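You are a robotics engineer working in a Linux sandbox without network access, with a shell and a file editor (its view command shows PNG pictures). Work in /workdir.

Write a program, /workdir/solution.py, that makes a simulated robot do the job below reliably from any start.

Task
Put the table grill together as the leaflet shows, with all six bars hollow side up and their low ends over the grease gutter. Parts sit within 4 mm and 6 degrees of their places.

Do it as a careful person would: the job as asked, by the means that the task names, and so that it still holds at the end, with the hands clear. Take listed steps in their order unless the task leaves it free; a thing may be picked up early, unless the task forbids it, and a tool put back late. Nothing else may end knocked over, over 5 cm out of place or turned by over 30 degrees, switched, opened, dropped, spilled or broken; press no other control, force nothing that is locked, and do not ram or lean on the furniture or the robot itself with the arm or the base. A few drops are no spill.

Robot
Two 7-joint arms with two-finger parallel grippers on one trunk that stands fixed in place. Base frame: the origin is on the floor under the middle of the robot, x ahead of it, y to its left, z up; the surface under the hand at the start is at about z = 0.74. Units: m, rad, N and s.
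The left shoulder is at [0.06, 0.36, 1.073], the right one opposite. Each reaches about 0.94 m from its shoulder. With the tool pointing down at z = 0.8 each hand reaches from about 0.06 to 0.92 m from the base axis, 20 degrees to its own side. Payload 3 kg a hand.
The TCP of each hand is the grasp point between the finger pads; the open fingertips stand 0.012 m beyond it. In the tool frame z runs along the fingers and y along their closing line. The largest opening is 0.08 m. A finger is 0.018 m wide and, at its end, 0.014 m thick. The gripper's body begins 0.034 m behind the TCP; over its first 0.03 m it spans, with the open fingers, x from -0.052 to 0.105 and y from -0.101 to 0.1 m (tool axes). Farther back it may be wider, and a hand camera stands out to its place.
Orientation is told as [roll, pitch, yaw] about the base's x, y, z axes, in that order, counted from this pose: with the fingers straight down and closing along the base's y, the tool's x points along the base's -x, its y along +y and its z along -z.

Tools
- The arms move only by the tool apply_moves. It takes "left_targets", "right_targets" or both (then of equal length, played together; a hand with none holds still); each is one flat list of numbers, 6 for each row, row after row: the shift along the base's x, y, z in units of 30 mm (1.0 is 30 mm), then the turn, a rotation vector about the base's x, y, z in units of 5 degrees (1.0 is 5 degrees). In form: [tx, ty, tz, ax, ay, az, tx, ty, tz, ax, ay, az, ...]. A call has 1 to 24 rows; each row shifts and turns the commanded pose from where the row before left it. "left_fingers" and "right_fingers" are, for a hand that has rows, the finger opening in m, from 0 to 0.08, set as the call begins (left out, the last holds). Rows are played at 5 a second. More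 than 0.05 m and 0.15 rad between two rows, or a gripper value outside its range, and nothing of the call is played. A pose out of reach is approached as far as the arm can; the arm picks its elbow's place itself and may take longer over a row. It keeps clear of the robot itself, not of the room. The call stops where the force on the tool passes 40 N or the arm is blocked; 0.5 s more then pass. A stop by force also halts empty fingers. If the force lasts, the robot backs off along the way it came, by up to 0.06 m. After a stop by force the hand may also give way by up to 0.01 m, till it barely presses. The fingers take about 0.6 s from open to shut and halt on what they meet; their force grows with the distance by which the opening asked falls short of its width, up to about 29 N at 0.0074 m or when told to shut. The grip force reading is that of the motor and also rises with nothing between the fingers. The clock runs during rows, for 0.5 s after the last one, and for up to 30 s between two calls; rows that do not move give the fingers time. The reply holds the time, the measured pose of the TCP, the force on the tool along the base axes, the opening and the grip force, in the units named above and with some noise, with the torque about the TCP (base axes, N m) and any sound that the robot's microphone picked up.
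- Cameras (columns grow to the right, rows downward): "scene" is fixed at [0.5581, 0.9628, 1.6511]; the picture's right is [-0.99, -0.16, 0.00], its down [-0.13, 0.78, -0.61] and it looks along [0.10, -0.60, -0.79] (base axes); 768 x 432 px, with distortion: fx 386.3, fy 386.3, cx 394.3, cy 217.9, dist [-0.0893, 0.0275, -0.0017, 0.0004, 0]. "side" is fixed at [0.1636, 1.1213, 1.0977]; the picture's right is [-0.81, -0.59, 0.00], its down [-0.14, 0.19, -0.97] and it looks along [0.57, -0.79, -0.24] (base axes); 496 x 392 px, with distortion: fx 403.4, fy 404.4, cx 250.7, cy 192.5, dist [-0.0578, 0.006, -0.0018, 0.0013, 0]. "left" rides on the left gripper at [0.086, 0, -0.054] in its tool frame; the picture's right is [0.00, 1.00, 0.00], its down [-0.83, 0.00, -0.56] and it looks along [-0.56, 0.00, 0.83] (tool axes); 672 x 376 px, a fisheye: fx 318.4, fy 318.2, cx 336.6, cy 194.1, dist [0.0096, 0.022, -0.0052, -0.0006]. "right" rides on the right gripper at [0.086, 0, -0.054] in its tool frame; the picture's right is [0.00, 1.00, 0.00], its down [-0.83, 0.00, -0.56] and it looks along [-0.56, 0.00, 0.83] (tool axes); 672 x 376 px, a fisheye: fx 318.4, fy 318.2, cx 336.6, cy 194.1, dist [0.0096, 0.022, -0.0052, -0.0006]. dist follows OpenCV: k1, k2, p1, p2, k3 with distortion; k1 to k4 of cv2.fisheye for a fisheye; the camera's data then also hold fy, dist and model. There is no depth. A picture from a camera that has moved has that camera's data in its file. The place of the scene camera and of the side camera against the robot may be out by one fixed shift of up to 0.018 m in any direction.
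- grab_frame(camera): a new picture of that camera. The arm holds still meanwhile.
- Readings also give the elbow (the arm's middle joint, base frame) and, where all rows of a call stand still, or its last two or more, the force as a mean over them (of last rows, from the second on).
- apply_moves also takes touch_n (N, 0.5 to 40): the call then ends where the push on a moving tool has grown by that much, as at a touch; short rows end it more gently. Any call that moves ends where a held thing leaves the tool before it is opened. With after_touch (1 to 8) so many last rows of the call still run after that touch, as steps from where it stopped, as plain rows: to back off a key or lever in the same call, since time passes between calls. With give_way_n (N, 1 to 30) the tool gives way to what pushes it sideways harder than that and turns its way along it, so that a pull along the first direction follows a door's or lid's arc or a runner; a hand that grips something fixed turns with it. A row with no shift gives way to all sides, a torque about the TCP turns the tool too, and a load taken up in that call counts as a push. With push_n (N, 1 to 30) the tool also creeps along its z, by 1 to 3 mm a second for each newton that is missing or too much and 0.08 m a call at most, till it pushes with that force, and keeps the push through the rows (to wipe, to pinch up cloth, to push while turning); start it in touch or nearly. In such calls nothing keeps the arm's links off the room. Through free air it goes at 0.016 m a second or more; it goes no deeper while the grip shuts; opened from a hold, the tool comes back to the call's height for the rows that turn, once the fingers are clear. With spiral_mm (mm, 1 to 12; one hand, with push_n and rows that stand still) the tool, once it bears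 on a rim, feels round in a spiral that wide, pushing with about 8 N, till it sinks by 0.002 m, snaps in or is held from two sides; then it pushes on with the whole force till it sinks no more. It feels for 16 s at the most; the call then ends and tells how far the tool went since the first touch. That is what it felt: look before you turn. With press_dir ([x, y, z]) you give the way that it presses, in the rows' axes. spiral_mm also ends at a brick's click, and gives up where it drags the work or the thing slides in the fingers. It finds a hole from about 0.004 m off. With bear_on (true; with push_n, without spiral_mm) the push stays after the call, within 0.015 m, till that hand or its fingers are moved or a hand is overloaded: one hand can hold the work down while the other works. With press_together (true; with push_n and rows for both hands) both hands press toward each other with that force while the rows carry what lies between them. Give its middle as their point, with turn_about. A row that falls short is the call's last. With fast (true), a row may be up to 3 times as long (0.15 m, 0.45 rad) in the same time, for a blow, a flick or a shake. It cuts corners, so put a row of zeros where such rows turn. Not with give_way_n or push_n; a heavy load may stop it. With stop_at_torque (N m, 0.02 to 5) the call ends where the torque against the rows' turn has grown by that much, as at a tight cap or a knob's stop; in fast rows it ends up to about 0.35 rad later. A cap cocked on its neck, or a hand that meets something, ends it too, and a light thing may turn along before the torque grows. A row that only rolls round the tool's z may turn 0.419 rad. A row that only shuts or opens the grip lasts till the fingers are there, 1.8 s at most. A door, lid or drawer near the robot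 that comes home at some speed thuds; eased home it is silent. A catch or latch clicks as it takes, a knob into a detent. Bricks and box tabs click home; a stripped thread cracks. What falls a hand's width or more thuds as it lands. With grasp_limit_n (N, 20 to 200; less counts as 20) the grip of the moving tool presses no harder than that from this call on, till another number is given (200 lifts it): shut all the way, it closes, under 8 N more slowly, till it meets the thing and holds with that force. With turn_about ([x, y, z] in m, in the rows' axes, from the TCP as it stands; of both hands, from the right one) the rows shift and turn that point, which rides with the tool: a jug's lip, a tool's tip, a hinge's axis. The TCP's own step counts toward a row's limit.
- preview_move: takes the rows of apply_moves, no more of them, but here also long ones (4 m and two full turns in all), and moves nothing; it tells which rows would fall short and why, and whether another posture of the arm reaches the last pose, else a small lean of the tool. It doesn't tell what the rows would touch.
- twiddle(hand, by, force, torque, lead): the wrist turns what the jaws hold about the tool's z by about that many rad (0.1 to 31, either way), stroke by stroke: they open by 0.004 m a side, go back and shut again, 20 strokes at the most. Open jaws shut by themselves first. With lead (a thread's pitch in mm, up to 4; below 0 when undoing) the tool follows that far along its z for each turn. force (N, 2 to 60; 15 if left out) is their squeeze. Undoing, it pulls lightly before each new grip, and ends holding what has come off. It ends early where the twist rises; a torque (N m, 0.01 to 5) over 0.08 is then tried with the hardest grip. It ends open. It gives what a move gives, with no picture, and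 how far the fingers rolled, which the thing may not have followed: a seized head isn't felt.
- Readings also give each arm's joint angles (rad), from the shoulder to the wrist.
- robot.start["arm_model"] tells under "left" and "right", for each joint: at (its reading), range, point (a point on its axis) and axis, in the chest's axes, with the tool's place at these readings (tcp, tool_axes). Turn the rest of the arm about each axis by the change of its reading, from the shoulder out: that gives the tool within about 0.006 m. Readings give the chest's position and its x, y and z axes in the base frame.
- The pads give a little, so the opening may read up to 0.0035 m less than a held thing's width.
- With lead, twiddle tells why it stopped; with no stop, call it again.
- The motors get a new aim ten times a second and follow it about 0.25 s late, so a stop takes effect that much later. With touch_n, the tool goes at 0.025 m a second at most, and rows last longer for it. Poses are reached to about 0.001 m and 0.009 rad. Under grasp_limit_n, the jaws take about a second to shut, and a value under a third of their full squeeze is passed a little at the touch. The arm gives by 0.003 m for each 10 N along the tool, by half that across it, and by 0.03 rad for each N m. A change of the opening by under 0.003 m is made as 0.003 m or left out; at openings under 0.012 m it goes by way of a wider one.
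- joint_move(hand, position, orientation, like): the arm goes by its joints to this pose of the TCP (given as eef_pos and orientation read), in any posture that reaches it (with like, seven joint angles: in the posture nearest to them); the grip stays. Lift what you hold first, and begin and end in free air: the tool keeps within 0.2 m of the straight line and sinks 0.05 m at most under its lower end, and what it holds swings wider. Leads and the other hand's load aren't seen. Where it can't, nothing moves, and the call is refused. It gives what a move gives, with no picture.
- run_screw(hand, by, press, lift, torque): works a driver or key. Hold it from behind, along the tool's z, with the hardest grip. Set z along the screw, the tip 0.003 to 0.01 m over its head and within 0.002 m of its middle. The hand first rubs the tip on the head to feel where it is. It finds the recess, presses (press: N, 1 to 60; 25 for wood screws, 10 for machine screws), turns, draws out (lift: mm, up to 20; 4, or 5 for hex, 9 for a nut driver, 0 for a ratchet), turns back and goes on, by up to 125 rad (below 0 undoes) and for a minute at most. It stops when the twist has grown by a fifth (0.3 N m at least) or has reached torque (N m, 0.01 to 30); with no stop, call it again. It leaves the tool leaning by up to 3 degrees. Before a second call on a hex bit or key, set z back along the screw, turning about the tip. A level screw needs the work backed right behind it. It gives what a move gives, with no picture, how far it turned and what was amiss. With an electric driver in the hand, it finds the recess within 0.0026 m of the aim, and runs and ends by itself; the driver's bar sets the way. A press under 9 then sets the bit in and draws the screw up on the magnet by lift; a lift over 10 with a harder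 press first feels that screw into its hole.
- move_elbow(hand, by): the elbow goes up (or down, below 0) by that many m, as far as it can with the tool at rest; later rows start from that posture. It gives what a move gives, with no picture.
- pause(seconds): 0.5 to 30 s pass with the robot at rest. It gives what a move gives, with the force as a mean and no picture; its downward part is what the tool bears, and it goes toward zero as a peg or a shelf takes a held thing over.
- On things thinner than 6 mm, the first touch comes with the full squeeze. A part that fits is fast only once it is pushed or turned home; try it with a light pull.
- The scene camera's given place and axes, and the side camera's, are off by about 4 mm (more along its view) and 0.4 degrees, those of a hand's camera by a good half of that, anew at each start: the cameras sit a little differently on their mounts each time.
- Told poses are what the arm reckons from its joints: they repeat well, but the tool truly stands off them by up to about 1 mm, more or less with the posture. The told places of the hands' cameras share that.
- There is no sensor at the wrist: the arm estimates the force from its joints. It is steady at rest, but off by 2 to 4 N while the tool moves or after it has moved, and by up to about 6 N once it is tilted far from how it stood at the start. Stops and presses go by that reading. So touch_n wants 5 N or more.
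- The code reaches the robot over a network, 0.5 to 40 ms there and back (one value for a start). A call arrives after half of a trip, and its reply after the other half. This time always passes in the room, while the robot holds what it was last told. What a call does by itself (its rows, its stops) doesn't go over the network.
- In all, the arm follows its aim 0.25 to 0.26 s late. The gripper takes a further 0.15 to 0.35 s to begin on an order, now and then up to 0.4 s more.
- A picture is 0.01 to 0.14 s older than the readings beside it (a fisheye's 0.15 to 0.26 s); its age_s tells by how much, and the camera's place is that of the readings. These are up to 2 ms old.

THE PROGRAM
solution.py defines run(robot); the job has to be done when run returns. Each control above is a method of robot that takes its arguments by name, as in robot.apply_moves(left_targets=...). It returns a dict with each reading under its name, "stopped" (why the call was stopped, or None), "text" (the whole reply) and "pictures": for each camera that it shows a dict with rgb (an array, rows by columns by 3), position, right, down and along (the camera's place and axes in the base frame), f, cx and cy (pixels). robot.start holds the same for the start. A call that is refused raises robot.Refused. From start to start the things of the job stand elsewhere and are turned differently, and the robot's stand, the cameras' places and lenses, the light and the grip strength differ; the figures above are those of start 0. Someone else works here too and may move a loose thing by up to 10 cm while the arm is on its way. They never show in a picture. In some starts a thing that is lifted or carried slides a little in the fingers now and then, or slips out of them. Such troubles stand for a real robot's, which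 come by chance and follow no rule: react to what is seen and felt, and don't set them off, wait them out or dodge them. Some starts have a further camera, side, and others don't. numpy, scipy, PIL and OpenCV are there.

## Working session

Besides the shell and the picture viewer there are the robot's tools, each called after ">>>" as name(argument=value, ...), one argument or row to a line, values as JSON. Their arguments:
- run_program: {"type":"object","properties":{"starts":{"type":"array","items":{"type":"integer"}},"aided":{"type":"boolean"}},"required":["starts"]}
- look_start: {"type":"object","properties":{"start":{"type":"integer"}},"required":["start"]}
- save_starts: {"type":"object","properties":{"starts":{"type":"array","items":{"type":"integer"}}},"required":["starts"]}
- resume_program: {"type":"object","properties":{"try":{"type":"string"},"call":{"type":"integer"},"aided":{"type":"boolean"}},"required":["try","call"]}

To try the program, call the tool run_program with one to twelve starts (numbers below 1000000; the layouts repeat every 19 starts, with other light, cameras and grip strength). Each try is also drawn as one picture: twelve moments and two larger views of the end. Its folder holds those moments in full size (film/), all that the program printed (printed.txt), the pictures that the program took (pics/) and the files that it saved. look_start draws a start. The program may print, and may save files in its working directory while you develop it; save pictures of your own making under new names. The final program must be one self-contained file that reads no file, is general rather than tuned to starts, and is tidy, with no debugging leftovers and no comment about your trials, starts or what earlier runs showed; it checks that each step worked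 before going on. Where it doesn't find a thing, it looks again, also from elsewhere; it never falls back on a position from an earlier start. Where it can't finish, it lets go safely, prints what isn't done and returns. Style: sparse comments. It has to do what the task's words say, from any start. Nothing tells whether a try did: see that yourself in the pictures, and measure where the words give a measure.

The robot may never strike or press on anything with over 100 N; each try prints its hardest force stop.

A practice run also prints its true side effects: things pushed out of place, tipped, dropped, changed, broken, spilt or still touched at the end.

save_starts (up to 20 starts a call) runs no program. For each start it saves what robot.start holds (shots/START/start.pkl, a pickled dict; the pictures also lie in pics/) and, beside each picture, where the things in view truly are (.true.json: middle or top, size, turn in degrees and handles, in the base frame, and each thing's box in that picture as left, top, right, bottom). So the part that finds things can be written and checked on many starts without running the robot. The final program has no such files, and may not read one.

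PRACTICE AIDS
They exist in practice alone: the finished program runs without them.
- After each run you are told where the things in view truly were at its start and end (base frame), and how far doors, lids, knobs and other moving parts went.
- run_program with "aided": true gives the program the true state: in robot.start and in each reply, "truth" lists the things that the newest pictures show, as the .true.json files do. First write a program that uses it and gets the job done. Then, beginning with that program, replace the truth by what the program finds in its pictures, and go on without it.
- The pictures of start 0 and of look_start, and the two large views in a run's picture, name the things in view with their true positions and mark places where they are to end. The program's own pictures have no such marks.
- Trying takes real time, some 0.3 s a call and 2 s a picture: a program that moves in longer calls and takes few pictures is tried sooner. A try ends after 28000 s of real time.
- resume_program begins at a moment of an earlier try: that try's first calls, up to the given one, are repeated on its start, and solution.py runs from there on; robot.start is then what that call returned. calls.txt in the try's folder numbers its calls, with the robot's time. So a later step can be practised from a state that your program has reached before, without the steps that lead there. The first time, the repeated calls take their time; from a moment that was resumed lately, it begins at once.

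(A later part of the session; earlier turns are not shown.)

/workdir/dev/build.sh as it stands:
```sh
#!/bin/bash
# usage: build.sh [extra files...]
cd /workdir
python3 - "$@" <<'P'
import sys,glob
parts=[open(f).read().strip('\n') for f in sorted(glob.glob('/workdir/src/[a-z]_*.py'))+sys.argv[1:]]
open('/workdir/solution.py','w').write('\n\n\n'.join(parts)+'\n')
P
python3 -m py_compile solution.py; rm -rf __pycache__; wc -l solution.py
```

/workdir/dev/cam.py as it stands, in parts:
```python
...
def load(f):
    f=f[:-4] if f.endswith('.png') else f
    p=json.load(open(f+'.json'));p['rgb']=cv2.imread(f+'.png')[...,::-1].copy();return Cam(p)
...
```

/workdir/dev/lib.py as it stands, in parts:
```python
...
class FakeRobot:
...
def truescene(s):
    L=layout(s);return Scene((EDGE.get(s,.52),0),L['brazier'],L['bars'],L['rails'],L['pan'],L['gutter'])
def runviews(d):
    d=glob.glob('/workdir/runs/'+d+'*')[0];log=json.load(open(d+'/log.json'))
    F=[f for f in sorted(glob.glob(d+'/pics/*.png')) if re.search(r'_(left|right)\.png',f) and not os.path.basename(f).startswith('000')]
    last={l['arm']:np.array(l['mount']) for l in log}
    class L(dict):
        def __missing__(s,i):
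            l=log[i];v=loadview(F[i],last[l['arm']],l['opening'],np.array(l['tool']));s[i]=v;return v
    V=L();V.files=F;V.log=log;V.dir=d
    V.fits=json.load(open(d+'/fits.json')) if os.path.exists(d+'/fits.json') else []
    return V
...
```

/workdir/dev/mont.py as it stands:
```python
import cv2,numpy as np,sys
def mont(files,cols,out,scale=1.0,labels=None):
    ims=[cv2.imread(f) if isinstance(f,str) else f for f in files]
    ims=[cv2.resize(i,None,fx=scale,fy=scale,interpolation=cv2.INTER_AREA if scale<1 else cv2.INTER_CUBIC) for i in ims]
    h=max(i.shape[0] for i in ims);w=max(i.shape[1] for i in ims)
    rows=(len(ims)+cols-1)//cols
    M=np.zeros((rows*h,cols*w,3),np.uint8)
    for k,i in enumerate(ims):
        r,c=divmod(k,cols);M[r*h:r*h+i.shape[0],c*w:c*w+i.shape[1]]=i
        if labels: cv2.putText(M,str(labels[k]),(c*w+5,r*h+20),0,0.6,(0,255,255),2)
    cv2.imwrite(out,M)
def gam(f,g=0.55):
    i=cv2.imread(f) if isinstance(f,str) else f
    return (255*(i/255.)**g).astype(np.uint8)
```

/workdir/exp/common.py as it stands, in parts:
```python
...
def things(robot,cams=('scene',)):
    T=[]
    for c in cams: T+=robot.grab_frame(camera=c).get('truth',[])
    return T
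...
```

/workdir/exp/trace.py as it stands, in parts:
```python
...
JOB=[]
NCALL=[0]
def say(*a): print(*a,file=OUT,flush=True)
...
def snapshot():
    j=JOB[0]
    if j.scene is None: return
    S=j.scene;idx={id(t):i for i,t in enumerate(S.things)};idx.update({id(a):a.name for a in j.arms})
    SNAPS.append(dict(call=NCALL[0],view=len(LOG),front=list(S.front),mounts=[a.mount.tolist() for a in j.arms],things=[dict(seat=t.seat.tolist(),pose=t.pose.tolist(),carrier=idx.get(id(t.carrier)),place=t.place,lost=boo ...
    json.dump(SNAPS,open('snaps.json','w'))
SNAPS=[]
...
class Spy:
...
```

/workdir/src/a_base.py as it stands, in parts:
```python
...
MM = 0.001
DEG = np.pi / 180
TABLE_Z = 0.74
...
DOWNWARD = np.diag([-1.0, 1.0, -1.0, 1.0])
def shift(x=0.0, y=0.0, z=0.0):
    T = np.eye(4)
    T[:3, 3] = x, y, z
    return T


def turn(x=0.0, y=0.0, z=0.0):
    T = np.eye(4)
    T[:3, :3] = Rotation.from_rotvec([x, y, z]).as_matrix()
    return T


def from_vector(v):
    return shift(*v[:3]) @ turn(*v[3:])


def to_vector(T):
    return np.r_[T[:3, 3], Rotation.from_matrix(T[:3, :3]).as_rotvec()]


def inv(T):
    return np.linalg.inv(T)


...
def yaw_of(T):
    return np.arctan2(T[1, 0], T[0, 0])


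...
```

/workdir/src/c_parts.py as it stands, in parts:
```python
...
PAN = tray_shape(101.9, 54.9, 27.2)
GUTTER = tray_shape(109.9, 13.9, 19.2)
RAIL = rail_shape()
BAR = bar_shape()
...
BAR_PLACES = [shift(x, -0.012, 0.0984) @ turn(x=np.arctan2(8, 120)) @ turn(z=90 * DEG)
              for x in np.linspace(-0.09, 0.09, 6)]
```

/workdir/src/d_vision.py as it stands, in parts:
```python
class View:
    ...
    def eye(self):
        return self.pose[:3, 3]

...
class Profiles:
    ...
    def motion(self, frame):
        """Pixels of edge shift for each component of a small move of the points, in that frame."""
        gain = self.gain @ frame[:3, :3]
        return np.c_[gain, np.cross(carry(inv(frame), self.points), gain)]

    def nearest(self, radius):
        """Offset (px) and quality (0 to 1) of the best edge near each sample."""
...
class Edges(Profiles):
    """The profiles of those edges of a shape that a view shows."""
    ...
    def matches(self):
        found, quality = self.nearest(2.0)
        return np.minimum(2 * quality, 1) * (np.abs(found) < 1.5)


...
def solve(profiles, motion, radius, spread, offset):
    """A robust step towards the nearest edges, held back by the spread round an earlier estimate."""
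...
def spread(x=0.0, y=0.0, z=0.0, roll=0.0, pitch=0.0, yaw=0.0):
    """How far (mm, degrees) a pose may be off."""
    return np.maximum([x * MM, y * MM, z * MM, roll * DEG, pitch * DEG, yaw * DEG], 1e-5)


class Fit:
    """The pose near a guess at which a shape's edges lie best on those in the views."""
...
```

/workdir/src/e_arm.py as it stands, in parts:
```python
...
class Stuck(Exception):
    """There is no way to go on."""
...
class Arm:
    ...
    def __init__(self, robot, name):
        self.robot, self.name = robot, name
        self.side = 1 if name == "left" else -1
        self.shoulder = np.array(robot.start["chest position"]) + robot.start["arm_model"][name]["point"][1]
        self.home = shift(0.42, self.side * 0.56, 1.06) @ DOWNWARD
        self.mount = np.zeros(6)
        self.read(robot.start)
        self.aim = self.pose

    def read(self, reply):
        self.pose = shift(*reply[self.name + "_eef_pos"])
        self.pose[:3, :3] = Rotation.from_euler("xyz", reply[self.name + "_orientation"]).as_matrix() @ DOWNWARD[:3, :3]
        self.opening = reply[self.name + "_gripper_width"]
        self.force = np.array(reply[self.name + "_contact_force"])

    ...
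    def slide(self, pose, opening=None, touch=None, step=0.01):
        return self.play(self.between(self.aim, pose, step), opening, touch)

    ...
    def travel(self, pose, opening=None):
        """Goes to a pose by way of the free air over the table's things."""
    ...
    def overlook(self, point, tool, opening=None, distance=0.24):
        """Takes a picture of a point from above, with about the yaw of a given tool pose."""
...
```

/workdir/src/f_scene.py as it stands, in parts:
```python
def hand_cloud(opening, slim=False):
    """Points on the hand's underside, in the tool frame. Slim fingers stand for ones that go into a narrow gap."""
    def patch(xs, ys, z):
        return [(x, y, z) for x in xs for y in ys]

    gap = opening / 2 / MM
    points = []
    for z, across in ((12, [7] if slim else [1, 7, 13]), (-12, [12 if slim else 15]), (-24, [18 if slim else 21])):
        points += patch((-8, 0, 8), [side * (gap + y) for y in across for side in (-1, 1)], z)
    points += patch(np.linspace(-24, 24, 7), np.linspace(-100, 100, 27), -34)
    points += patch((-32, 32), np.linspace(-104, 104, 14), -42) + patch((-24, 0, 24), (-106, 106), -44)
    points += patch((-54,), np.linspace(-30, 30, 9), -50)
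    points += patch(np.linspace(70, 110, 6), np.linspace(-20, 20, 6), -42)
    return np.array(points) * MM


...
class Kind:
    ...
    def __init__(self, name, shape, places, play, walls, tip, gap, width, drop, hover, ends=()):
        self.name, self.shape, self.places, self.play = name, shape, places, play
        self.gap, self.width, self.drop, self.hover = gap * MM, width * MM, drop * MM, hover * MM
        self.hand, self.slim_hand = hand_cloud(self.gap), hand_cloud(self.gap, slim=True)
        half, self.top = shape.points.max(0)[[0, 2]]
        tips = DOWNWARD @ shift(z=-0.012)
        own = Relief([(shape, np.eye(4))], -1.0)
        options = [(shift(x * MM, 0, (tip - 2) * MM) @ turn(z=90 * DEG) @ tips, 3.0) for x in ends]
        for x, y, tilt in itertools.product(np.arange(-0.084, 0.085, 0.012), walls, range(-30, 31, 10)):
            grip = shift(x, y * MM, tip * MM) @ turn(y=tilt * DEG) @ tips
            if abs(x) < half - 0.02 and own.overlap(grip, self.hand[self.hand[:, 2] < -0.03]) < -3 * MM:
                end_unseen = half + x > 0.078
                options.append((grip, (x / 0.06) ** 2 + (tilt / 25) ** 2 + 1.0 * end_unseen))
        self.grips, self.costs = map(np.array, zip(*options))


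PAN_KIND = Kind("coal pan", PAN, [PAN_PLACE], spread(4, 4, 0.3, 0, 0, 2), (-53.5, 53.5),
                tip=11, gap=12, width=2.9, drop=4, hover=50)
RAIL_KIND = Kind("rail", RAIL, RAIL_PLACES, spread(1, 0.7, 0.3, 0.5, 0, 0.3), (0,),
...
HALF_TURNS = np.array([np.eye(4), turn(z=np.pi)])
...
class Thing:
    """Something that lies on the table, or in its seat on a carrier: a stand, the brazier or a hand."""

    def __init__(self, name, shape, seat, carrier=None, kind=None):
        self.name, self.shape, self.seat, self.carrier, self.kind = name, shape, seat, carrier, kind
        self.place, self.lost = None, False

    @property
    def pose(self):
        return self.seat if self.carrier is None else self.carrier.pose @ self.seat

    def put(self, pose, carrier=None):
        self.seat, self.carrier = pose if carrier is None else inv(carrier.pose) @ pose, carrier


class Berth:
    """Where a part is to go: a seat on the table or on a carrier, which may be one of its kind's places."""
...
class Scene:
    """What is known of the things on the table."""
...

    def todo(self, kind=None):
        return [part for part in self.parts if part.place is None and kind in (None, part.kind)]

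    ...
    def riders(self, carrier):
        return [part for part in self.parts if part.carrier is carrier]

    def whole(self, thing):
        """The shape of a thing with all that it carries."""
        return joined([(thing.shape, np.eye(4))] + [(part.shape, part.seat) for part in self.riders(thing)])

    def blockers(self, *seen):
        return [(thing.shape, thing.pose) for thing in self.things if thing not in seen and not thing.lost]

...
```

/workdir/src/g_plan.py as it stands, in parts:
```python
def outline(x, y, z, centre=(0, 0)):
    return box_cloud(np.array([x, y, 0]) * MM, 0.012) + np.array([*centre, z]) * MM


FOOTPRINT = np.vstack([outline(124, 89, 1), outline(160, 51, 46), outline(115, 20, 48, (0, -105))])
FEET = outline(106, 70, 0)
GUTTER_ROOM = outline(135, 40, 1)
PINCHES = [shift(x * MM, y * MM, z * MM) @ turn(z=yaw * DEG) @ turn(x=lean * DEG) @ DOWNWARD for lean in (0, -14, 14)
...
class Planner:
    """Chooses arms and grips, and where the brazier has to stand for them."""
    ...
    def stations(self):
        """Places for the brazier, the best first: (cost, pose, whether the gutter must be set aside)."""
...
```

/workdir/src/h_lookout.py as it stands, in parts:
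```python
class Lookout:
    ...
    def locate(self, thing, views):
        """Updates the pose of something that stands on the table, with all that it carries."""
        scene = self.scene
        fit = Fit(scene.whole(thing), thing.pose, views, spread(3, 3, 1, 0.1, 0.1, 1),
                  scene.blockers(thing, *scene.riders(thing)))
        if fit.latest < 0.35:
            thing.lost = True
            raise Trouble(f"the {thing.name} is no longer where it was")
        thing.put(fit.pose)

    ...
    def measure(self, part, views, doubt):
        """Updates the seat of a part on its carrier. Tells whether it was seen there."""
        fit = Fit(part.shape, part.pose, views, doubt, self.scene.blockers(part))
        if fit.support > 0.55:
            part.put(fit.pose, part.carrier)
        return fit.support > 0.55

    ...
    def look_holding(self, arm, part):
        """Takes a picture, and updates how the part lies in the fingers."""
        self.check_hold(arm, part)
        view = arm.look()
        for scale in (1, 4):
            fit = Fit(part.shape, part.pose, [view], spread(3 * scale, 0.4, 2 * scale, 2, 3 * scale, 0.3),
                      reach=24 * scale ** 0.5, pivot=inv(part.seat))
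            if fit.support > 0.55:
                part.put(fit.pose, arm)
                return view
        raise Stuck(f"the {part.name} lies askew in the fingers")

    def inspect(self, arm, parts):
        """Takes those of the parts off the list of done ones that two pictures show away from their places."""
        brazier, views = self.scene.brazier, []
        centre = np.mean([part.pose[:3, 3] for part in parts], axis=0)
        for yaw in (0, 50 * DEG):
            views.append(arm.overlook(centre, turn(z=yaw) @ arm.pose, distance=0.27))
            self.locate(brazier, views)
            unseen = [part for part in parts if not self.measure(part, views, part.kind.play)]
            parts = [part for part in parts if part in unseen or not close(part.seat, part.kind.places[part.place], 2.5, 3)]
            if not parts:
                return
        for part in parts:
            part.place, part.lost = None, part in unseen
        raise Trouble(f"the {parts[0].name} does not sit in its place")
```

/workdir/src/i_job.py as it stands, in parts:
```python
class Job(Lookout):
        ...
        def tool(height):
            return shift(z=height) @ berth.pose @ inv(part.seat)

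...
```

View /workdir/dev/m1.png

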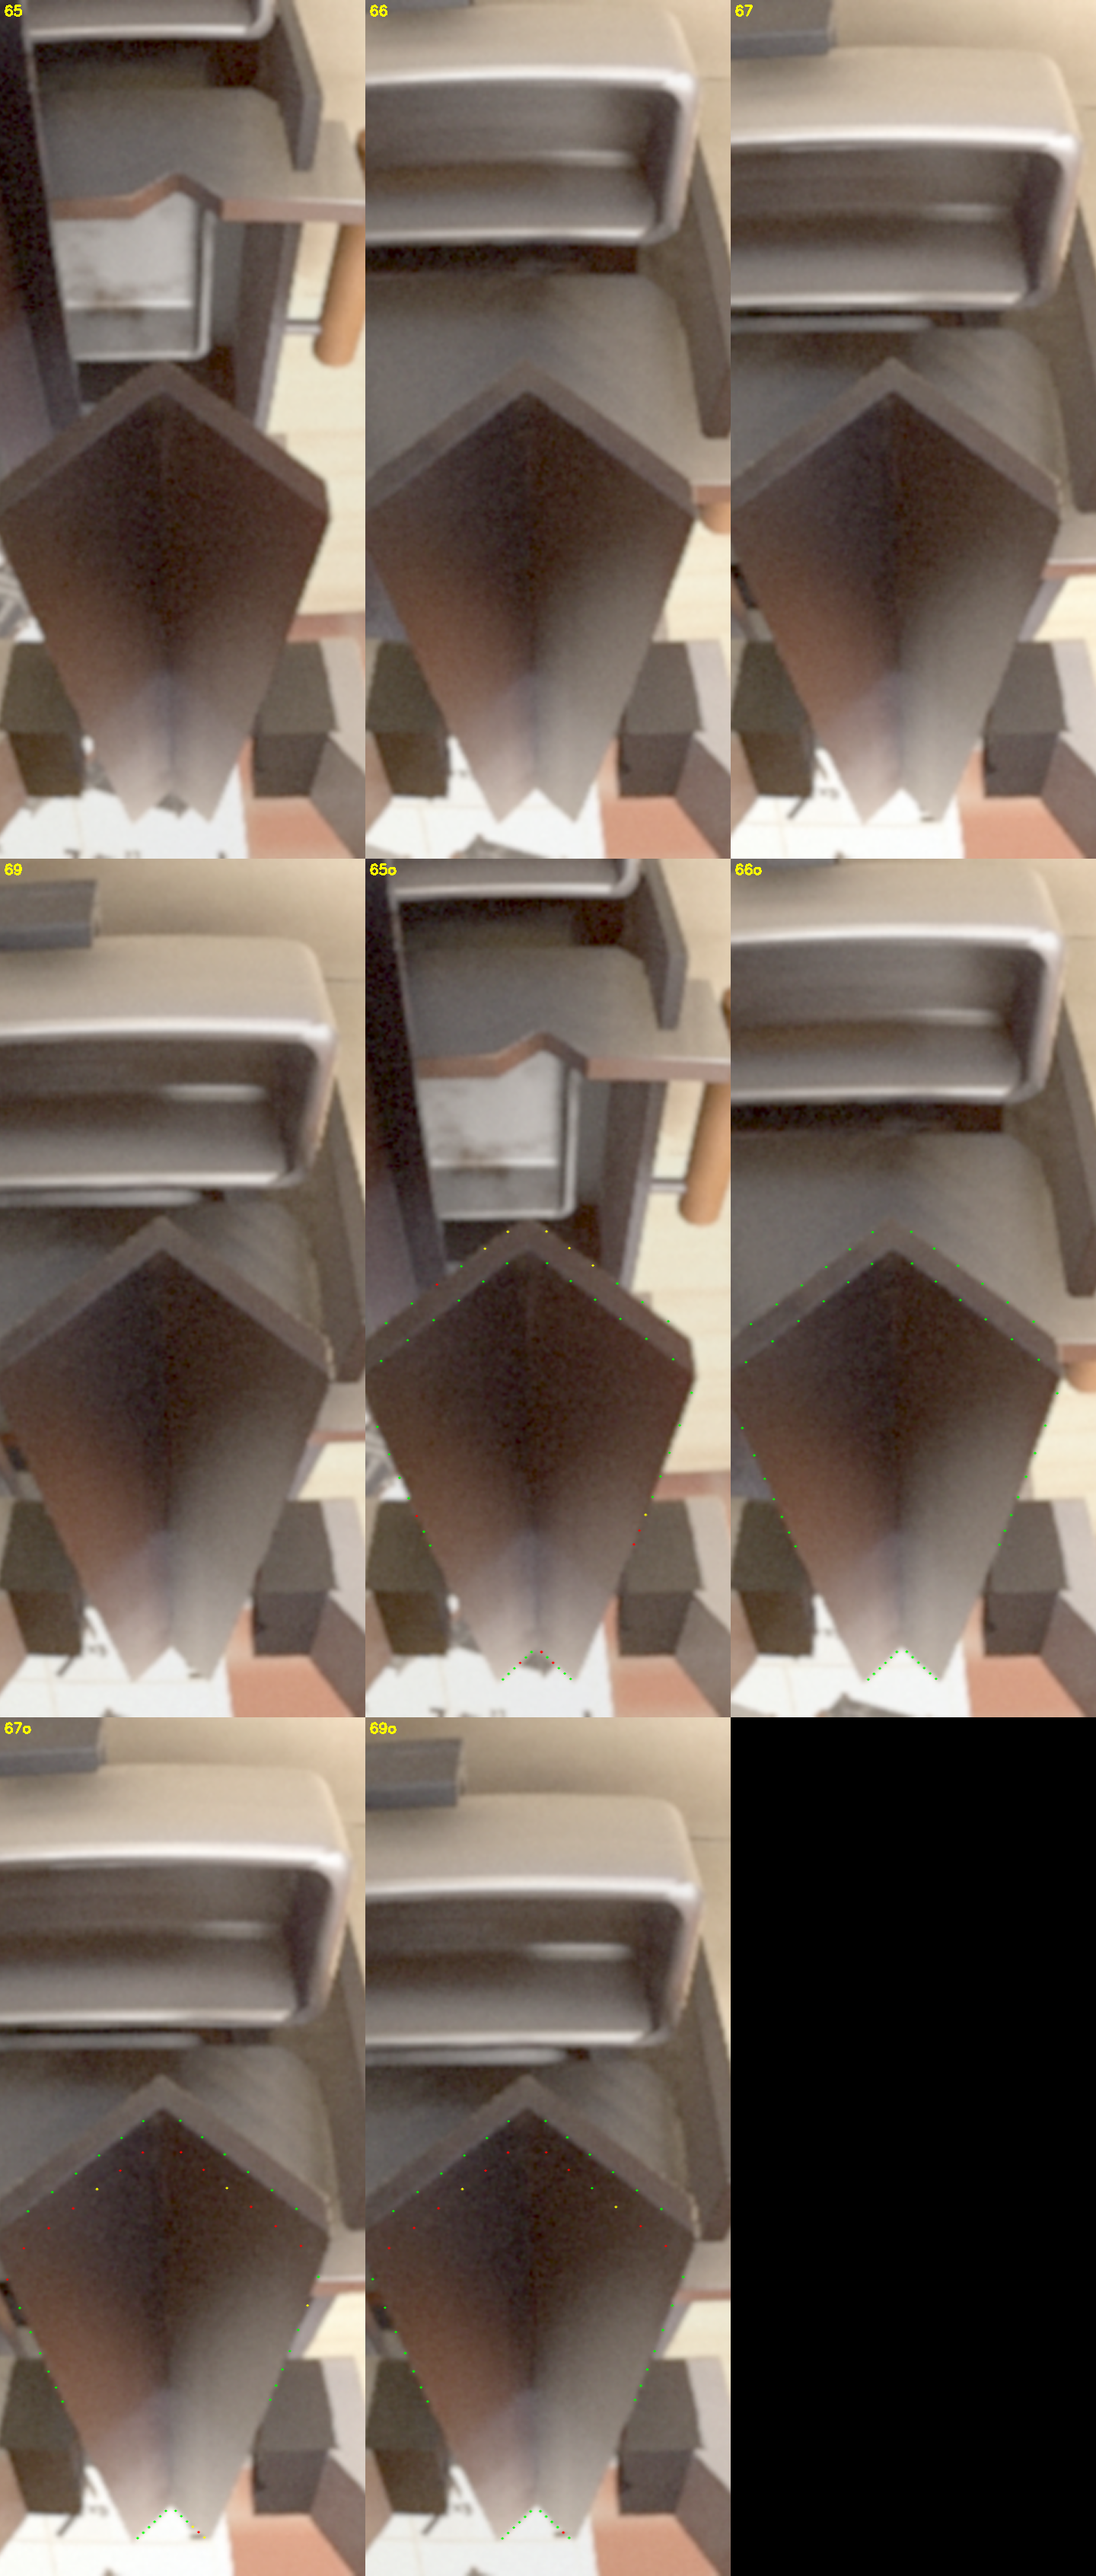

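```bash
cd /workdir/dev; cat >> lib.py <<'E'
def snapscene(V,call,arms):
    s=[x for x in json.load(open(V.dir+'/snaps.json')) if x['call']<=call][-1]
    I=np.eye(4);S=Scene(tuple(s['front']),I,I,I,I,I)
    for t,d in zip(S.things,s['things']):
        c=d['carrier'];t.seat=np.array(d['seat']);t.place=d['place'];t.lost=d['lost']
        t.carrier=None if c is None else {a.name:a for a in arms}[c] if isinstance(c,str) else S.things[c]
    return S
def fakearms(n=0):
    R=FakeRobot(n);return [Arm(R,'left'),Arm(R,'right')]
def fmt(T):
    v=to_vector(T);return '%s %s'%((v[:3]/MM).round(1),(v[3:]/DEG).round(1))
np.set_printoptions(suppress=True,precision=3,linewidth=200)
E
cat > t10.py <<'E'
from lib import *
V=runviews('011_start1');arms=fakearms(1)
for call in (12,31):
    S=snapscene(V,call,arms);P=Planner(S,arms);st=P.stations()
    print([fmt(t.pose) for t in S.things[:4]],fmt(S.parts[3].pose))
    print(len(st),len(P.pinches),[(round(c,1),(g-S.brazier.pose)[:2,3],cl) for c,g,cl in st[:5]])
S=truescene(1);print([fmt(t.pose) for t in S.things[:4]],fmt(S.parts[3].pose))
E
OMP_NUM_THREADS=1 python3 t10.py; grep 'fit brazier v\|fit barset' ../runs/011_start1/trace.txt | cut -c1-130
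```

```text
['[754.  212.3 737.9] [  -0.    -0.  -174.3]', '[737.2 426.5 738.2] [0.  0.  1.4]', '[ 834.1 -168.5  737.7] [  -0.     0.  -178.3]', '[795.8 632.6 739. ] [  -0.   -0. -105.]'] [732.9  44.3 738.1] [  -0.     0.  -178.9]
1 34 [(np.float64(221.1), array([0., 0.]), np.True_)]
['[755.1 212.5 738.3] [   0.     0.  -174.5]', '[737.2 426.5 738.2] [0.  0.  1.4]', '[ 834.1 -168.5  737.7] [  -0.     0.  -178.3]', '[795.8 632.6 739. ] [  -0.   -0. -105.]'] [686.    1.5 740. ] [  0.   0. 180.]
1 34 [(np.float64(217.2), array([0., 0.]), np.False_)]
['[753.9 212.1 740. ] [  -0.   -0. -174.]', '[737.5 427.  740. ] [0. 0. 1.]', '[ 832.7 -166.   740. ] [0. 0. 2.]', '[796. 633. 740.] [  -0.   -0. -105.]'] [732.  46. 740.] [  -0.   -0. -179.]
     fit brazier v [2, 3, 4, 5] d [ 0.   0.7 -2.1] [ 0.  -0.  -0.3] sup 0.86 0.79 n 1139 err [0.1 0.1 0.1 0.  0.  0. ]
     fit brazier v [2, 3, 4, 5] d [-2.  -5.4 -0.2] [-0.   0.   0.3] sup 0.29 0.17 n 839 err [0.2 0.3 0.3 0.  0.  0.1]
     fit brazier v [2, 3, 4, 5] d [  9.8 -11.    0. ] [0.  0.  2.5] sup 0.27 0.19 n 840 err [0.2 0.3 0.3 0.  0.  0.1]
     fit brazier v [2, 3, 4, 5] d [-3.   2.  -0.2] [-0.  -0.   2.5] sup 0.47 0.49 n 1173 err [0.1 0.2 0.2 0.  0.  0.1]
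     fit brazier v [2, 3, 4, 5] d [ 1.4 -1.3  0.2] [-0.  -0.   2.5] sup 0.33 0.32 n 1132 err [0.1 0.1 0.2 0.  0.  0.1]
     fit barset v [2, 3, 4, 5] d [ 0.9  0.4 -2.3] [-0.  -0.  -1.3] sup 0.92 0.91 n 1393 err [0.1 0.1 0.1 0.  0.  0.1]
     fit barset v [2, 3, 4, 5] d [ 3.8  0.5 -1.8] [0.  0.  1.7] sup 0.80 0.75 n 1421 err [0.1 0.1 0.1 0.  0.  0.1]
     fit barset v [2, 3, 4, 5] d [-3.3  1.4 -2.3] [-0.  -0.   1.7] sup 0.78 0.66 n 1394 err [0.1 0.1 0.1 0.  0.  0.1]
     fit barset v [2, 3, 4, 5] d [ 2.1 14.5 -2.2] [0.  0.  1.7] sup 0.92 0.92 n 1394 err [0.1 0.1 0.1 0.  0.  0.1]
     fit barset v [2, 3, 4, 5] d [ 5.6 -1.7 -1.9] [ 0.   0.  -1.4] sup 0.68 0.62 n 1473 err [0.1 0.1 0.1 0.  0.  0.1]
```

```bash
cd /workdir/dev; cat > t11.py <<'E'
from lib import *
# consistency of in-hand fits
def holds(run):
    V=runviews(run);S=json.load(open(V.dir+'/snaps.json'));out=[]
    for a,b in zip(S,S[1:]):
        for i,t in enumerate(a['things']):
            if isinstance(t['carrier'],str) and b['view']>a['view']: out.append((i,np.array(t['seat']),range(a['view'],b['view'])))
    return V,out
SHP=[None]*3+[PAN,RAIL,RAIL,GUTTER]+[BAR]*6
_E=Edges.__init__
MODE=[1]
def einit(self,*a,**k):
    _E(self,*a,**k);self.weight=self.weight**MODE[0]
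Edges.__init__=einit
for run in sys.argv[1:]:
    V,H=holds(run)
    for i,seat,vs in H:
        for m in (1,0):
            MODE[0]=m;o=''
            for k in list(vs)[:4]:
                v=V[k];f=Fit(SHP[i],v.tool@seat,[v],spread(3,0.4,2,2,3,0.3),reach=24,pivot=inv(seat))
                d=to_vector(inv(v.tool)@f.pose@inv(seat))
                o+=' | %4.1f %4.1f r%4.1f p%4.1f s%.2f'%(d[0]/MM,d[2]/MM,d[3]/DEG,d[4]/DEG,f.support)
            print('%2d m%d'%(i,m),o)
E
OMP_NUM_THREADS=1 python3 t11.py 011_start1 011_start2
```

```text
 6 m1  | -0.3 -0.2 r-0.3 p 0.3 s0.87 | -3.4  2.2 r-0.4 p 2.3 s0.84 | -1.4  0.4 r-0.5 p 0.5 s0.83
 6 m0  | -0.2 -0.2 r-0.1 p 0.3 s0.85 | -1.3  0.4 r-0.3 p-0.2 s0.82 | -1.4  0.4 r-0.4 p 0.5 s0.73
 3 m1  |  2.1 -2.1 r 0.1 p-0.7 s0.93 |  2.1 -1.6 r 0.8 p 0.0 s0.86 |  2.3 -1.1 r 1.1 p 0.1 s0.84
 3 m0  |  1.8 -1.6 r 1.1 p 1.4 s0.90 |  2.1 -2.1 r 0.5 p 0.2 s0.84 |  2.4 -1.0 r 1.2 p 0.1 s0.77
 5 m1  | -1.0  0.2 r-0.1 p-1.1 s0.99 |  0.2  0.1 r-0.5 p 0.5 s1.00 | -0.9 -0.2 r-0.4 p-2.9 s0.97
 5 m0  |  0.1  0.2 r 0.0 p 0.3 s1.00 |  0.2  0.0 r-0.5 p 0.4 s1.00 | -0.1 -0.1 r-0.1 p-2.3 s0.93
 4 m1  | -1.4 -0.4 r 0.7 p-1.7 s0.99 | -0.6 -0.7 r 0.2 p-1.9 s0.92 | -1.1 -0.3 r 0.2 p-3.0 s0.99
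 4 m0  |  0.0 -0.2 r-0.7 p 0.4 s0.95 | -1.2  0.2 r 0.0 p-1.3 s0.97 |  0.0 -0.1 r-0.9 p-1.3 s0.85
 6 m1  | -1.7 -1.5 r 0.9 p 2.0 s0.74 | -3.2 -1.6 r 0.8 p 2.3 s0.77 | -3.1 -1.4 r 0.6 p 2.5 s0.75
 6 m0  |  0.3 -1.3 r 0.8 p 2.5 s0.72 | -3.2 -1.7 r 0.8 p 2.3 s0.71 | -3.1 -1.4 r 0.6 p 2.5 s0.72
 7 m1  | -1.7 -0.9 r-1.2 p 0.4 s0.89 | -1.6 -1.1 r-1.3 p 0.3 s0.81 | -1.4 -0.9 r-1.4 p 0.2 s0.81
 7 m0  | -1.6 -0.9 r-1.0 p 0.4 s0.83 | -0.5 -0.3 r-0.7 p-0.1 s0.93 | -1.4 -1.0 r-1.3 p 0.2 s0.77
12 m1  |  0.2  0.8 r-0.6 p-0.4 s0.85 | -0.0  1.1 r-0.5 p-0.4 s0.83 |  0.2 -0.8 r-1.2 p 0.0 s0.79
12 m0  |  0.0  0.9 r-0.5 p-0.4 s0.81 | -0.1  1.3 r-0.3 p-0.4 s0.83 |  2.9  0.5 r-1.3 p-0.7 s0.67
11 m1  |  0.2  0.0 r-0.8 p-0.4 s0.72 | -0.0 -0.0 r-0.5 p-0.4 s0.83 |  0.1  0.1 r-0.1 p-0.3 s0.92
11 m0  |  0.1  0.1 r-0.5 p-0.4 s0.76 |  0.0 -0.0 r-0.2 p-0.4 s0.84 |  0.1  0.1 r 0.1 p-0.3 s0.94
 8 m1  | -1.9 -1.0 r-0.5 p 2.7 s0.77 | -1.9 -1.1 r-0.4 p 2.6 s0.80 | -1.8 -1.0 r 0.1 p 2.4 s0.75
 8 m0  |  0.7  0.6 r-0.5 p 1.7 s0.70 | -0.7 -0.3 r 0.2 p 2.2 s0.83 |  1.0  0.4 r 0.1 p 1.5 s0.63
 3 m1  |  1.9  0.4 r 0.4 p 0.1 s0.74 |  4.5  0.4 r 0.7 p 0.1 s0.90 |  4.3  1.2 r 0.2 p 0.0 s0.87
 3 m0  |  1.8  1.0 r 0.1 p 0.1 s0.69 |  4.6  0.3 r 0.7 p 0.1 s0.82 |  4.3  1.7 r-0.0 p 0.0 s0.85
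 4 m1  |  0.4 -0.1 r-3.9 p 0.6 s0.80 |  0.4 -0.1 r-2.2 p 0.4 s0.90 |  0.1 -1.1 r-2.7 p-0.8 s0.82
 4 m0  |  0.3 -0.1 r-3.4 p 0.5 s0.85 |  0.4 -0.0 r-2.1 p 0.5 s0.91 |  0.6  0.2 r-3.6 p 0.9 s0.84
 5 m1  |  0.8 -0.3 r-1.7 p-0.4 s0.92 | -0.2 -2.8 r-4.4 p-0.6 s0.68 |  1.6 -0.1 r-2.5 p-0.1 s0.86
 5 m0  |  1.0 -0.2 r-1.9 p-0.1 s0.92 |  1.3 -0.2 r-5.0 p 0.0 s0.76 |  1.4 -0.0 r-2.4 p-0.2 s0.89
 6 m1  | -0.2 -1.2 r 0.6 p 0.3 s0.79 |  0.1 -2.5 r 1.2 p-0.7 s0.89 | -2.8 -2.3 r 1.5 p-0.9 s0.79
 6 m0  |  0.3 -2.7 r 0.9 p-1.2 s0.77 |  0.1 -2.7 r 0.7 p-0.5 s0.80 | -0.2 -2.0 r 0.4 p-0.1 s0.80
 7 m1  |  0.1 -0.2 r-0.4 p 0.4 s0.96 |  0.2 -0.4 r-0.8 p-0.0 s0.81 |  0.1 -0.5 r-1.1 p 0.2 s0.83
 7 m0  |  0.2 -0.3 r-0.4 p 0.3 s0.94 |  1.6 -0.6 r-0.7 p-0.1 s0.73 |  0.1 -1.0 r-0.9 p-0.5 s0.80
 8 m1  |  0.5  0.3 r-0.3 p 0.3 s0.90 |  0.6 -0.1 r 0.0 p 0.5 s0.81 |  0.8 -0.6 r 0.5 p-0.1 s0.82
 8 m0  |  0.4 -0.2 r-1.1 p-0.6 s0.97 |  0.6 -0.1 r-0.1 p 0.5 s0.79 |  2.7 -0.9 r 0.3 p-0.3 s0.74
12 m1  | -1.2  0.4 r 0.3 p-0.2 s0.91 | -0.8  0.4 r 0.8 p-0.0 s0.87 | -0.8  0.5 r 0.8 p-0.5 s0.81
12 m0  | -1.0  0.3 r 0.9 p-0.4 s0.93 | -0.9  0.4 r 0.8 p-0.1 s0.85 |  1.1  0.1 r 0.9 p-0.7 s0.71
11 m1  |  0.1  0.9 r-0.4 p-0.3 s0.97 | -0.3  0.7 r 0.5 p-0.8 s0.88 | -0.2  0.7 r 0.2 p-0.3 s0.79
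11 m0  |  0.1  0.9 r-0.6 p-0.2 s0.95 |  1.0  0.5 r 0.3 p-0.7 s0.81 | -0.2  0.7 r-0.1 p-0.3 s0.79
10 m1  | -0.2  0.2 r 0.5 p 0.0 s0.85 |  0.6 -0.1 r 0.7 p-0.2 s0.85 |  0.5 -0.3 r 0.3 p-0.3 s0.86
10 m0  | -0.2  0.2 r 0.5 p 0.0 s0.72 |  0.6 -0.2 r 0.6 p-0.3 s0.75 |  0.6 -0.4 r 0.1 p-0.4 s0.75
 9 m1  | -0.7 -0.5 r 0.3 p-0.4 s0.84 | -0.5 -0.6 r 0.4 p-0.3 s0.95 | -4.0  0.8 r 0.6 p-0.1 s0.83 | -0.6 -0.7 r 0.5 p-0.2 s0.94
 9 m0  | -0.7 -0.5 r 0.4 p-0.4 s0.87 | -0.5 -0.6 r 0.4 p-0.3 s0.96 | -0.5 -0.6 r 0.5 p-0.3 s0.88 | -0.6 -0.7 r 0.6 p-0.2 s0.95
```

```bash
cd /workdir/dev; cat > t12.py <<'E'
from lib import *
# bundle adjustment: mount + brazier pose
arms=fakearms()
for run,c0 in (('011_start1',0),('011_start2',25)):
  V=runviews(run);SN=json.load(open(V.dir+'/snaps.json'))
  for name in ('left','right'):
    items=[]
    for f in V.fits:
        k=f['views'][-1]
        if f['shape']=='brazier' and len(f['views'])<=2 and V.log[k]['arm']==name and k<72:
            s=[x for x in SN if x['view']<=k][-1]
            if s['call']<c0: continue
            S=snapscene(V,s['call'],arms)
            held=[(t.shape,V[k].tool@t.seat) for t in S.parts if t.carrier in arms]
            if not any(k==i[0] for i in items): items.append((k,S.whole(S.brazier),held,np.array(f['pose'])))
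    if len(items)<4: continue
    B=items[len(items)//2][3].copy();mount=V[items[0][0]].mount;m0=mount.copy()
    for zfix in (False,True):
      if zfix: B=shift(B[0,3],B[1,3],TABLE_Z)@turn(z=yaw_of(B))
      for r in (5,4,3,2.5,2,2,2,2):
        H=np.zeros((12,12));g=np.zeros(12);res=[]
        for k,sh,held,_ in items:
            e=Edges(V[k],sh,B,r,held);d,q=e.nearest(r)
            if len(d)<20: continue
            J=np.c_[e.motion(B),-e.motion(V[k].pose)];w=q*e.weight/(1+(d/(0.45*r))**2)**2;w/=1+w.sum()/100
            H+=J.T@(J*w[:,None]);g+=J.T@(w*d);res.append(e.weight@e.matches()/e.weight.sum())
        P=np.diag(np.r_[spread(9,9,0 if zfix else 9,0,0,9),spread(9,9,9,1,1,1)]**-2.)
        x=np.linalg.solve(H+P,g);B=B@from_vector(x[:6]);mount+=x[6:]
      U=np.r_[[MM]*3,[DEG]*3]
      print(run,name,len(items),'z %.1f'%(B[2,3]/MM),'m0',(m0/U).round(2),'change',((mount-m0)/U).round(2),'sd',(np.sqrt(np.diag(np.linalg.inv(H+P)))[6:]/U).round(2),'sup %.2f'%np.mean(res))
    mount[:]=m0
E
OMP_NUM_THREADS=1 python3 t12.py
```

```text
011_start1 left 24 z 740.0 m0 [-0.62  1.45  3.56 -0.03 -0.    0.06] change [ 0.33  0.78 -0.96 -0.07 -0.18  0.09] sd [0.1  0.13 0.11 0.02 0.03 0.03] sup 0.86
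011_start1 left 24 z 740.0 m0 [-0.62  1.45  3.56 -0.03 -0.    0.06] change [-0.15  0.61 -0.97 -0.1  -0.12  0.11] sd [0.1  0.05 0.05 0.02 0.03 0.02] sup 0.86
011_start1 right 9 z 736.6 m0 [ 1.24  0.64  2.71 -0.02 -0.03 -0.14] change [17.47 -1.6   2.76 -0.16  0.    0.04] sd [4.6  2.5  1.6  0.03 0.05 0.05] sup 0.81
011_start1 right 9 z 740.0 m0 [ 1.24  0.64  2.71 -0.02 -0.03 -0.14] change [16.15  2.93  5.83 -0.59  0.02 -0.13] sd [4.06 0.99 1.17 0.03 0.06 0.06] sup 0.71
011_start2 left 27 z 739.3 m0 [-0.45  0.44  1.21 -0.05  0.03  0.12] change [ 0.6  -0.02 -1.16 -0.19  0.18  0.01] sd [0.1  0.15 0.15 0.02 0.03 0.03] sup 0.75
011_start2 left 27 z 740.0 m0 [-0.45  0.44  1.21 -0.05  0.03  0.12] change [ 1.36 -0.14 -2.03 -0.24  0.12 -0.08] sd [0.08 0.05 0.04 0.02 0.02 0.03] sup 0.79
011_start2 right 16 z 742.7 m0 [-0.48  0.99 -1.65  0.01 -0.03 -0.06] change [ 0.46  2.82 -2.63  0.08  0.4  -0.46] sd [0.1  0.36 0.45 0.02 0.05 0.06] sup 0.80
011_start2 right 16 z 740.0 m0 [-0.48  0.99 -1.65  0.01 -0.03 -0.06] change [ 0.7   3.35 -1.92  0.41  0.53 -0.51] sd [0.11 0.09 0.06 0.02 0.04 0.04] sup 0.61
```

```bash
cd /workdir; python3 - <<'P'
p='/workdir/src/h_lookout.py';s=open(p).read()
a=s.index("        for scale in (1, 4):");b=s.index("    def inspect")
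s=s[:a]+'''        steady, slid = (Fit(part.shape, part.pose, [view], doubt, reach=reach, pivot=inv(part.seat))
                        for doubt, reach in ((spread(1, 0.3, 0.7, 1, 0.7, 0.3), 8), (spread(6, 0.4, 4, 3, 6, 0.3), 48)))
        fit = slid if slid.support > steady.support + 0.1 else steady
        if fit.support < 0.5:
            raise Stuck(f"the {part.name} lies askew in the fingers")
        part.put(fit.pose, arm)
        return view

'''+s[b:]
s=s.replace('''        fit = Fit(scene.whole(thing), thing.pose, views, spread(3, 3, 1, 0.1, 0.1, 1),
                  scene.blockers(thing, *scene.riders(thing)))
''','''        if thing.kind:
            thing.put(shift(z=scene.level - thing.pose[2, 3]) @ thing.pose)
        fit = Fit(scene.whole(thing), thing.pose, views, spread(3, 3, 0.15 if thing.kind else 1, 0, 0, 1),
                  scene.blockers(thing, *scene.riders(thing)))
''')
open(p,'w').write(s)
p='/workdir/src/f_scene.py';s=open(p).read()
s=s.replace('''    def todo(self''','''    @property
    def level(self):
        """The table's height as the cameras see it."""
        return np.mean([TABLE_Z] + [thing.pose[2, 3] for thing in [self.brazier] + self.stands])

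    def todo(self''')
s=s.replace("(-12, [12 if slim else 15]), (-24, [18 if slim else 21])","(-12, [12 if slim else 19]), (-22, [18 if slim else 24])")
s=s.replace("tip=11, gap=12, width=2.9, drop=4","tip=13, gap=12, width=2.9, drop=5")
s=s.replace("(tip - 2) * MM","tip * MM")
open(p,'w').write(s)
p='/workdir/src/g_plan.py';s=open(p).read()
s=s.replace("outline(124, 89, 1)","outline(124, 89, 5)").replace("outline(135, 40, 1)","outline(135, 40, 5)")
open(p,'w').write(s)
P
cat > dev/mkresume.py <<'E'
import sys,json,glob,pickle
d=glob.glob('/workdir/runs/'+sys.argv[1]+'*')[0];call=int(sys.argv[2])
s=[x for x in json.load(open(d+'/snaps.json')) if x['call']<=call][-1]
n=int(d.split('start')[-1].split('_')[0])
st=pickle.load(open(f'/workdir/shots/{n%19}/start.pkl','rb'))
import numpy as np
def plain(x):
    if isinstance(x,dict): return {k:plain(v) for k,v in x.items()}
    if isinstance(x,(list,tuple,np.ndarray)): return [plain(v) for v in x]
    return x.item() if hasattr(x,'item') else x
s['extra']=s.get('extra') or {k:plain(st[k]) for k in ('arm_model','chest position')}
open('/workdir/exp/state.py','w').write('STATE='+repr(s)+'''
def restore(self):
    if not JOB: JOB.append(self)
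    I=np.eye(4);S=self.scene=Scene(tuple(STATE['front']),I,I,I,I,I)
    for a,m in zip(self.arms,STATE['mounts']): a.mount[:]=m
    for t,d in zip(S.things,STATE['things']):
        c=d['carrier'];t.seat=np.array(d['seat']);t.place=d['place'];t.lost=d['lost']
        t.carrier=None if c is None else {a.name:a for a in self.arms}[c] if isinstance(c,str) else S.things[c]
    for k in ('goal','origin'):
        b=STATE.get(k)
        if b: setattr(self,k,Berth(np.array(b[0]),None if b[1] is None else S.things[b[1]],b[2]))
    self.arranged=True
    if 'after_restore' in globals(): after_restore(self)
Job.survey=restore
_spy=Spy.__init__
def spy(s,r):
    _spy(s,r);s.start=dict(STATE['extra'],**r.start);NCALL[0]=%d
Spy.__init__=spy
'''%call)
print('snapshot at call',s['call'])
E
python3 - <<'P'
p='/workdir/exp/trace.py';s=open(p).read()
s=s.replace("    json.dump(SNAPS","    for k in ('goal','origin'):\n        b=getattr(j,k,None);SNAPS[-1][k]=b and [b.seat.tolist(),idx.get(id(b.carrier)),b.place and int(b.place)]\n    r=j.arms[0].robot.start;SNAPS[-1]['extra']=json.loads(json.dumps({k:r[k] for k in ('arm_model','chest position')},default=lambda a:a.tolist()))\n    json.dump(SNAPS")
open(p,'w').write(s)
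P
python3 dev/mkresume.py 011_start2 249
cat > exp/e1.py <<'E'
def after_restore(self):
    S=self.scene;arm=self.arms[0];part=S.todo()[0];part.place=0
    for depth,amount in ((1.5,5),(2.5,-5),(3.5,5)):
        x=24*MM
        top=part.pose@shift(x,0,15.3*MM)@turn(z=np.pi)@DOWNWARD@shift(z=-0.012)
        arm.travel(shift(z=0.008)@top,0.012)
        f0=arm.force.copy()
        arm.slide(shift(z=-depth*MM)@top,step=0.002)
        say('pressed',arm.force-f0,fmt(inv(top)@arm.pose))
        d=part.pose[:3,0]*(-amount*MM)
        arm.slide(shift(*d)@arm.aim,step=0.002)
        say('slid',arm.force-f0,fmt(inv(top)@arm.pose))
        arm.slide(shift(z=0.02)@arm.aim,step=0.005)
        v=[arm.overlook(part.pose[:3,3],arm.pose)]
        self.locate(S.brazier,v);self.measure(part,v,part.kind.play)
        say('now',fmt(inv(BAR_PLACES[0]@HALF_TURNS[1])@part.seat))
    raise Stuck('test')
E
dev/build.sh exp/common.py exp/trace.py exp/state.py exp/e1.py; sed -n 247,251p runs/011_start2/calls.txt
```

```text
snapshot at call 249
1421 solution.py
247 476.8 s grab_frame
248 480.1 s apply_moves
249 480.2 s grab_frame
250 483.7 s apply_moves
251 483.8 s grab_frame
```

>>> resume_program(
  try="011_start2",
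  call=249,
)

```text
start 2: the program ran to its end; ended at 523 s after 22 calls; force stops 0; side effects: none; picture: runs/012_start2/film.png
truly, at the start (base frame, m): table brazier middle [0.748, 0.165, 0.789], turned -93.0 degrees; coal pan middle [0.729, 0.659, 0.754], turned 50.0 degrees; grease gutter middle [0.603, -0.017, 0.75], turned 88.0 degrees; notched rail middle [0.811, 0.451, 0.771], turned 11.0 degrees; notched rail middle [0.82, 0.402, 0.771], turned 11.0 degrees; grill bar middle [0.765, -0.034, 0.769], turned -88.0 degrees; grill bar middle [0.766, -0.074, 0.769], turned -88.0 degrees; grill bar middle [0.768, -0.114, 0.769], turned -88.0 degrees; grill bar middle [0.769, -0.154, 0.769], turned -88.0 degrees; grill bar middle [0.77, -0.194, 0.769], turned -88.0 degrees; grill bar middle [0.771, -0.234, 0.769], turned -88.0 degrees; notched block middle [0.768, -0.134, 0.754], turned -88.0 degrees
truly, at the end (base frame, m): table brazier middle [0.706, 0.199, 0.789], turned -94.0 degrees; coal pan middle [0.723, 0.198, 0.778], turned -94.0 degrees; grease gutter middle [0.625, 0.204, 0.808], turned 86.0 degrees; notched rail middle [0.784, 0.195, 0.831], turned -94.0 degrees; notched rail middle [0.664, 0.203, 0.823], turned -94.0 degrees; grill bar middle [0.713, 0.217, 0.846], turned -94.0 degrees; grill bar middle [0.716, 0.253, 0.846], turned -94.0 degrees; grill bar middle [0.715, 0.289, 0.846], turned -94.0 degrees; grill bar middle [0.706, 0.11, 0.846], turned -94.0 degrees; grill bar middle [0.708, 0.146, 0.846], turned -94.0 degrees; grill bar middle [0.71, 0.182, 0.846], turned -94.0 degrees
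Not finished: test.
real 369 cpu 2
```

```bash
cd /workdir; cat runs/012_start2/trace.txt | cut -c1-150
```

```text
       play 250 left ok None miss [-0.2 -0.2 -0.4] [-0.  -0.   0.4] F [-1.1 -0.8 -0.9] w 11.6
       play 251 left ok 7.0 miss [0.  0.2 0.2] [-0.  -0.   0.4] F [-1.  -0.2 -0.7] w 11.6
       play 252 left ok None miss [-0.5  0.3 -3.1] [-0.  -0.2 -0.1] F [-2.6  0.6  4.2] w 11.6
pressed [-1.6  0.8  4.9] [-0.4  0.3 -1.6] [-0.  -0.2 -0.1]
slid [-3.1  0.8  6.4] [-5.   0.4 -1.4] [-0.  -0.1 -0.1]
       play 254 left ok None miss [ 0.1 -0.2  3.4] [0.  0.2 0. ] F [-1.  -0.1 -0.4] w 11.6
     fit brazier+ v [0] d [0.4 0.4 0.1] [-0.   0.  -0.1] sup 0.86 0.86 n 672 err [0.1 0.1 0.1 0.  0.  0. ]
     fit bar v [0] d [-3.3 -0.  -0.1] [ 0. -0. -0.] sup 0.86 0.86 n 93 err [0.2 0.1 0.3 0.  0.  0.1]
now [ 2.7 -0.8  0.1] [ 0.  -0.  -0.1]
       play 257 left ok None miss [ 0.2 -0.1 -0.8] [-0.3  0.2  0. ] F [-0.5 -0.7  1.1] w 11.6
       play 258 left ok 7.0 miss [ 0.2 -0.2  0.2] [-0.  -0.1 -0.1] F [-0.8 -0.2 -0.6] w 11.6
       play 259 left ok None miss [-0.3 -0.1 -3.6] [-0.  -0.3 -0.1] F [-3.5 -0.1  6.8] w 11.6
pressed [-2.7  0.1  7.4] [-0.1 -0.1 -1.1] [-0.  -0.3 -0.1]
       play 260 left ok None miss [-1.9 -0.  -0.2] [ 0.  -0.2 -0. ] F [ 1.6 -1.   5.4] w 11.6
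slid [ 2.4 -0.8  6. ] [ 3.  -0.1 -1.3] [-0.  -0.4 -0.1]
       play 261 left ok None miss [1.4 0.  3.5] [0.1 0.2 0.1] F [-0.5 -0.6 -0.8] w 11.6
     fit brazier+ v [1] d [ 0.1 -0.3 -0.2] [0.  0.  0.1] sup 0.86 0.86 n 681 err [0.1 0.1 0.1 0.  0.  0. ]
     fit bar v [1] d [ 3.4  0.  -0.1] [-0. -0. -0.] sup 0.85 0.85 n 96 err [0.2 0.1 0.3 0.  0.  0.1]
now [ 6.1 -0.7  0. ] [ 0.  -0.  -0.1]
       play 264 left ok None miss [-0.3  0.1 -0.4] [0.1 0.2 0.1] F [-0.4 -0.9 -0.1] w 11.6
       play 265 left ok 7.0 miss [-0.4  0.3  0.2] [0.1 0.2 0.1] F [-0.9 -1.   0.2] w 11.6
       play 266 left ok None miss [-1.7  0.1 -5. ] [ 0.1 -0.1  0.1] F [-4.1 -0.1  9. ] w 11.6
pressed [-3.2  0.9  8.8] [-1.5  0.1 -1.5] [ 0.1 -0.1  0.1]
slid [-5.   0.7 10.1] [-5.3 -0.1 -1. ] [-0.  -0.   0.1]
       play 268 left ok None miss [0.8 0.4 5.3] [ 0.   0.2 -0. ] F [-0.1 -0.4 -0.3] w 11.6
     fit brazier+ v [2] d [-0.   0.2  0.1] [-0.   0.  -0.1] sup 0.86 0.86 n 675 err [0.1 0.1 0.1 0.  0.  0. ]
     fit bar v [2] d [-3.5 -0.  -0. ] [ 0.  0. -0.] sup 0.80 0.80 n 94 err [0.2 0.1 0.3 0.  0.  0.1]
now [ 2.6 -0.8 -0. ] [ 0.  -0.  -0.1]
finish  call 270 t 367 cpu 2
```

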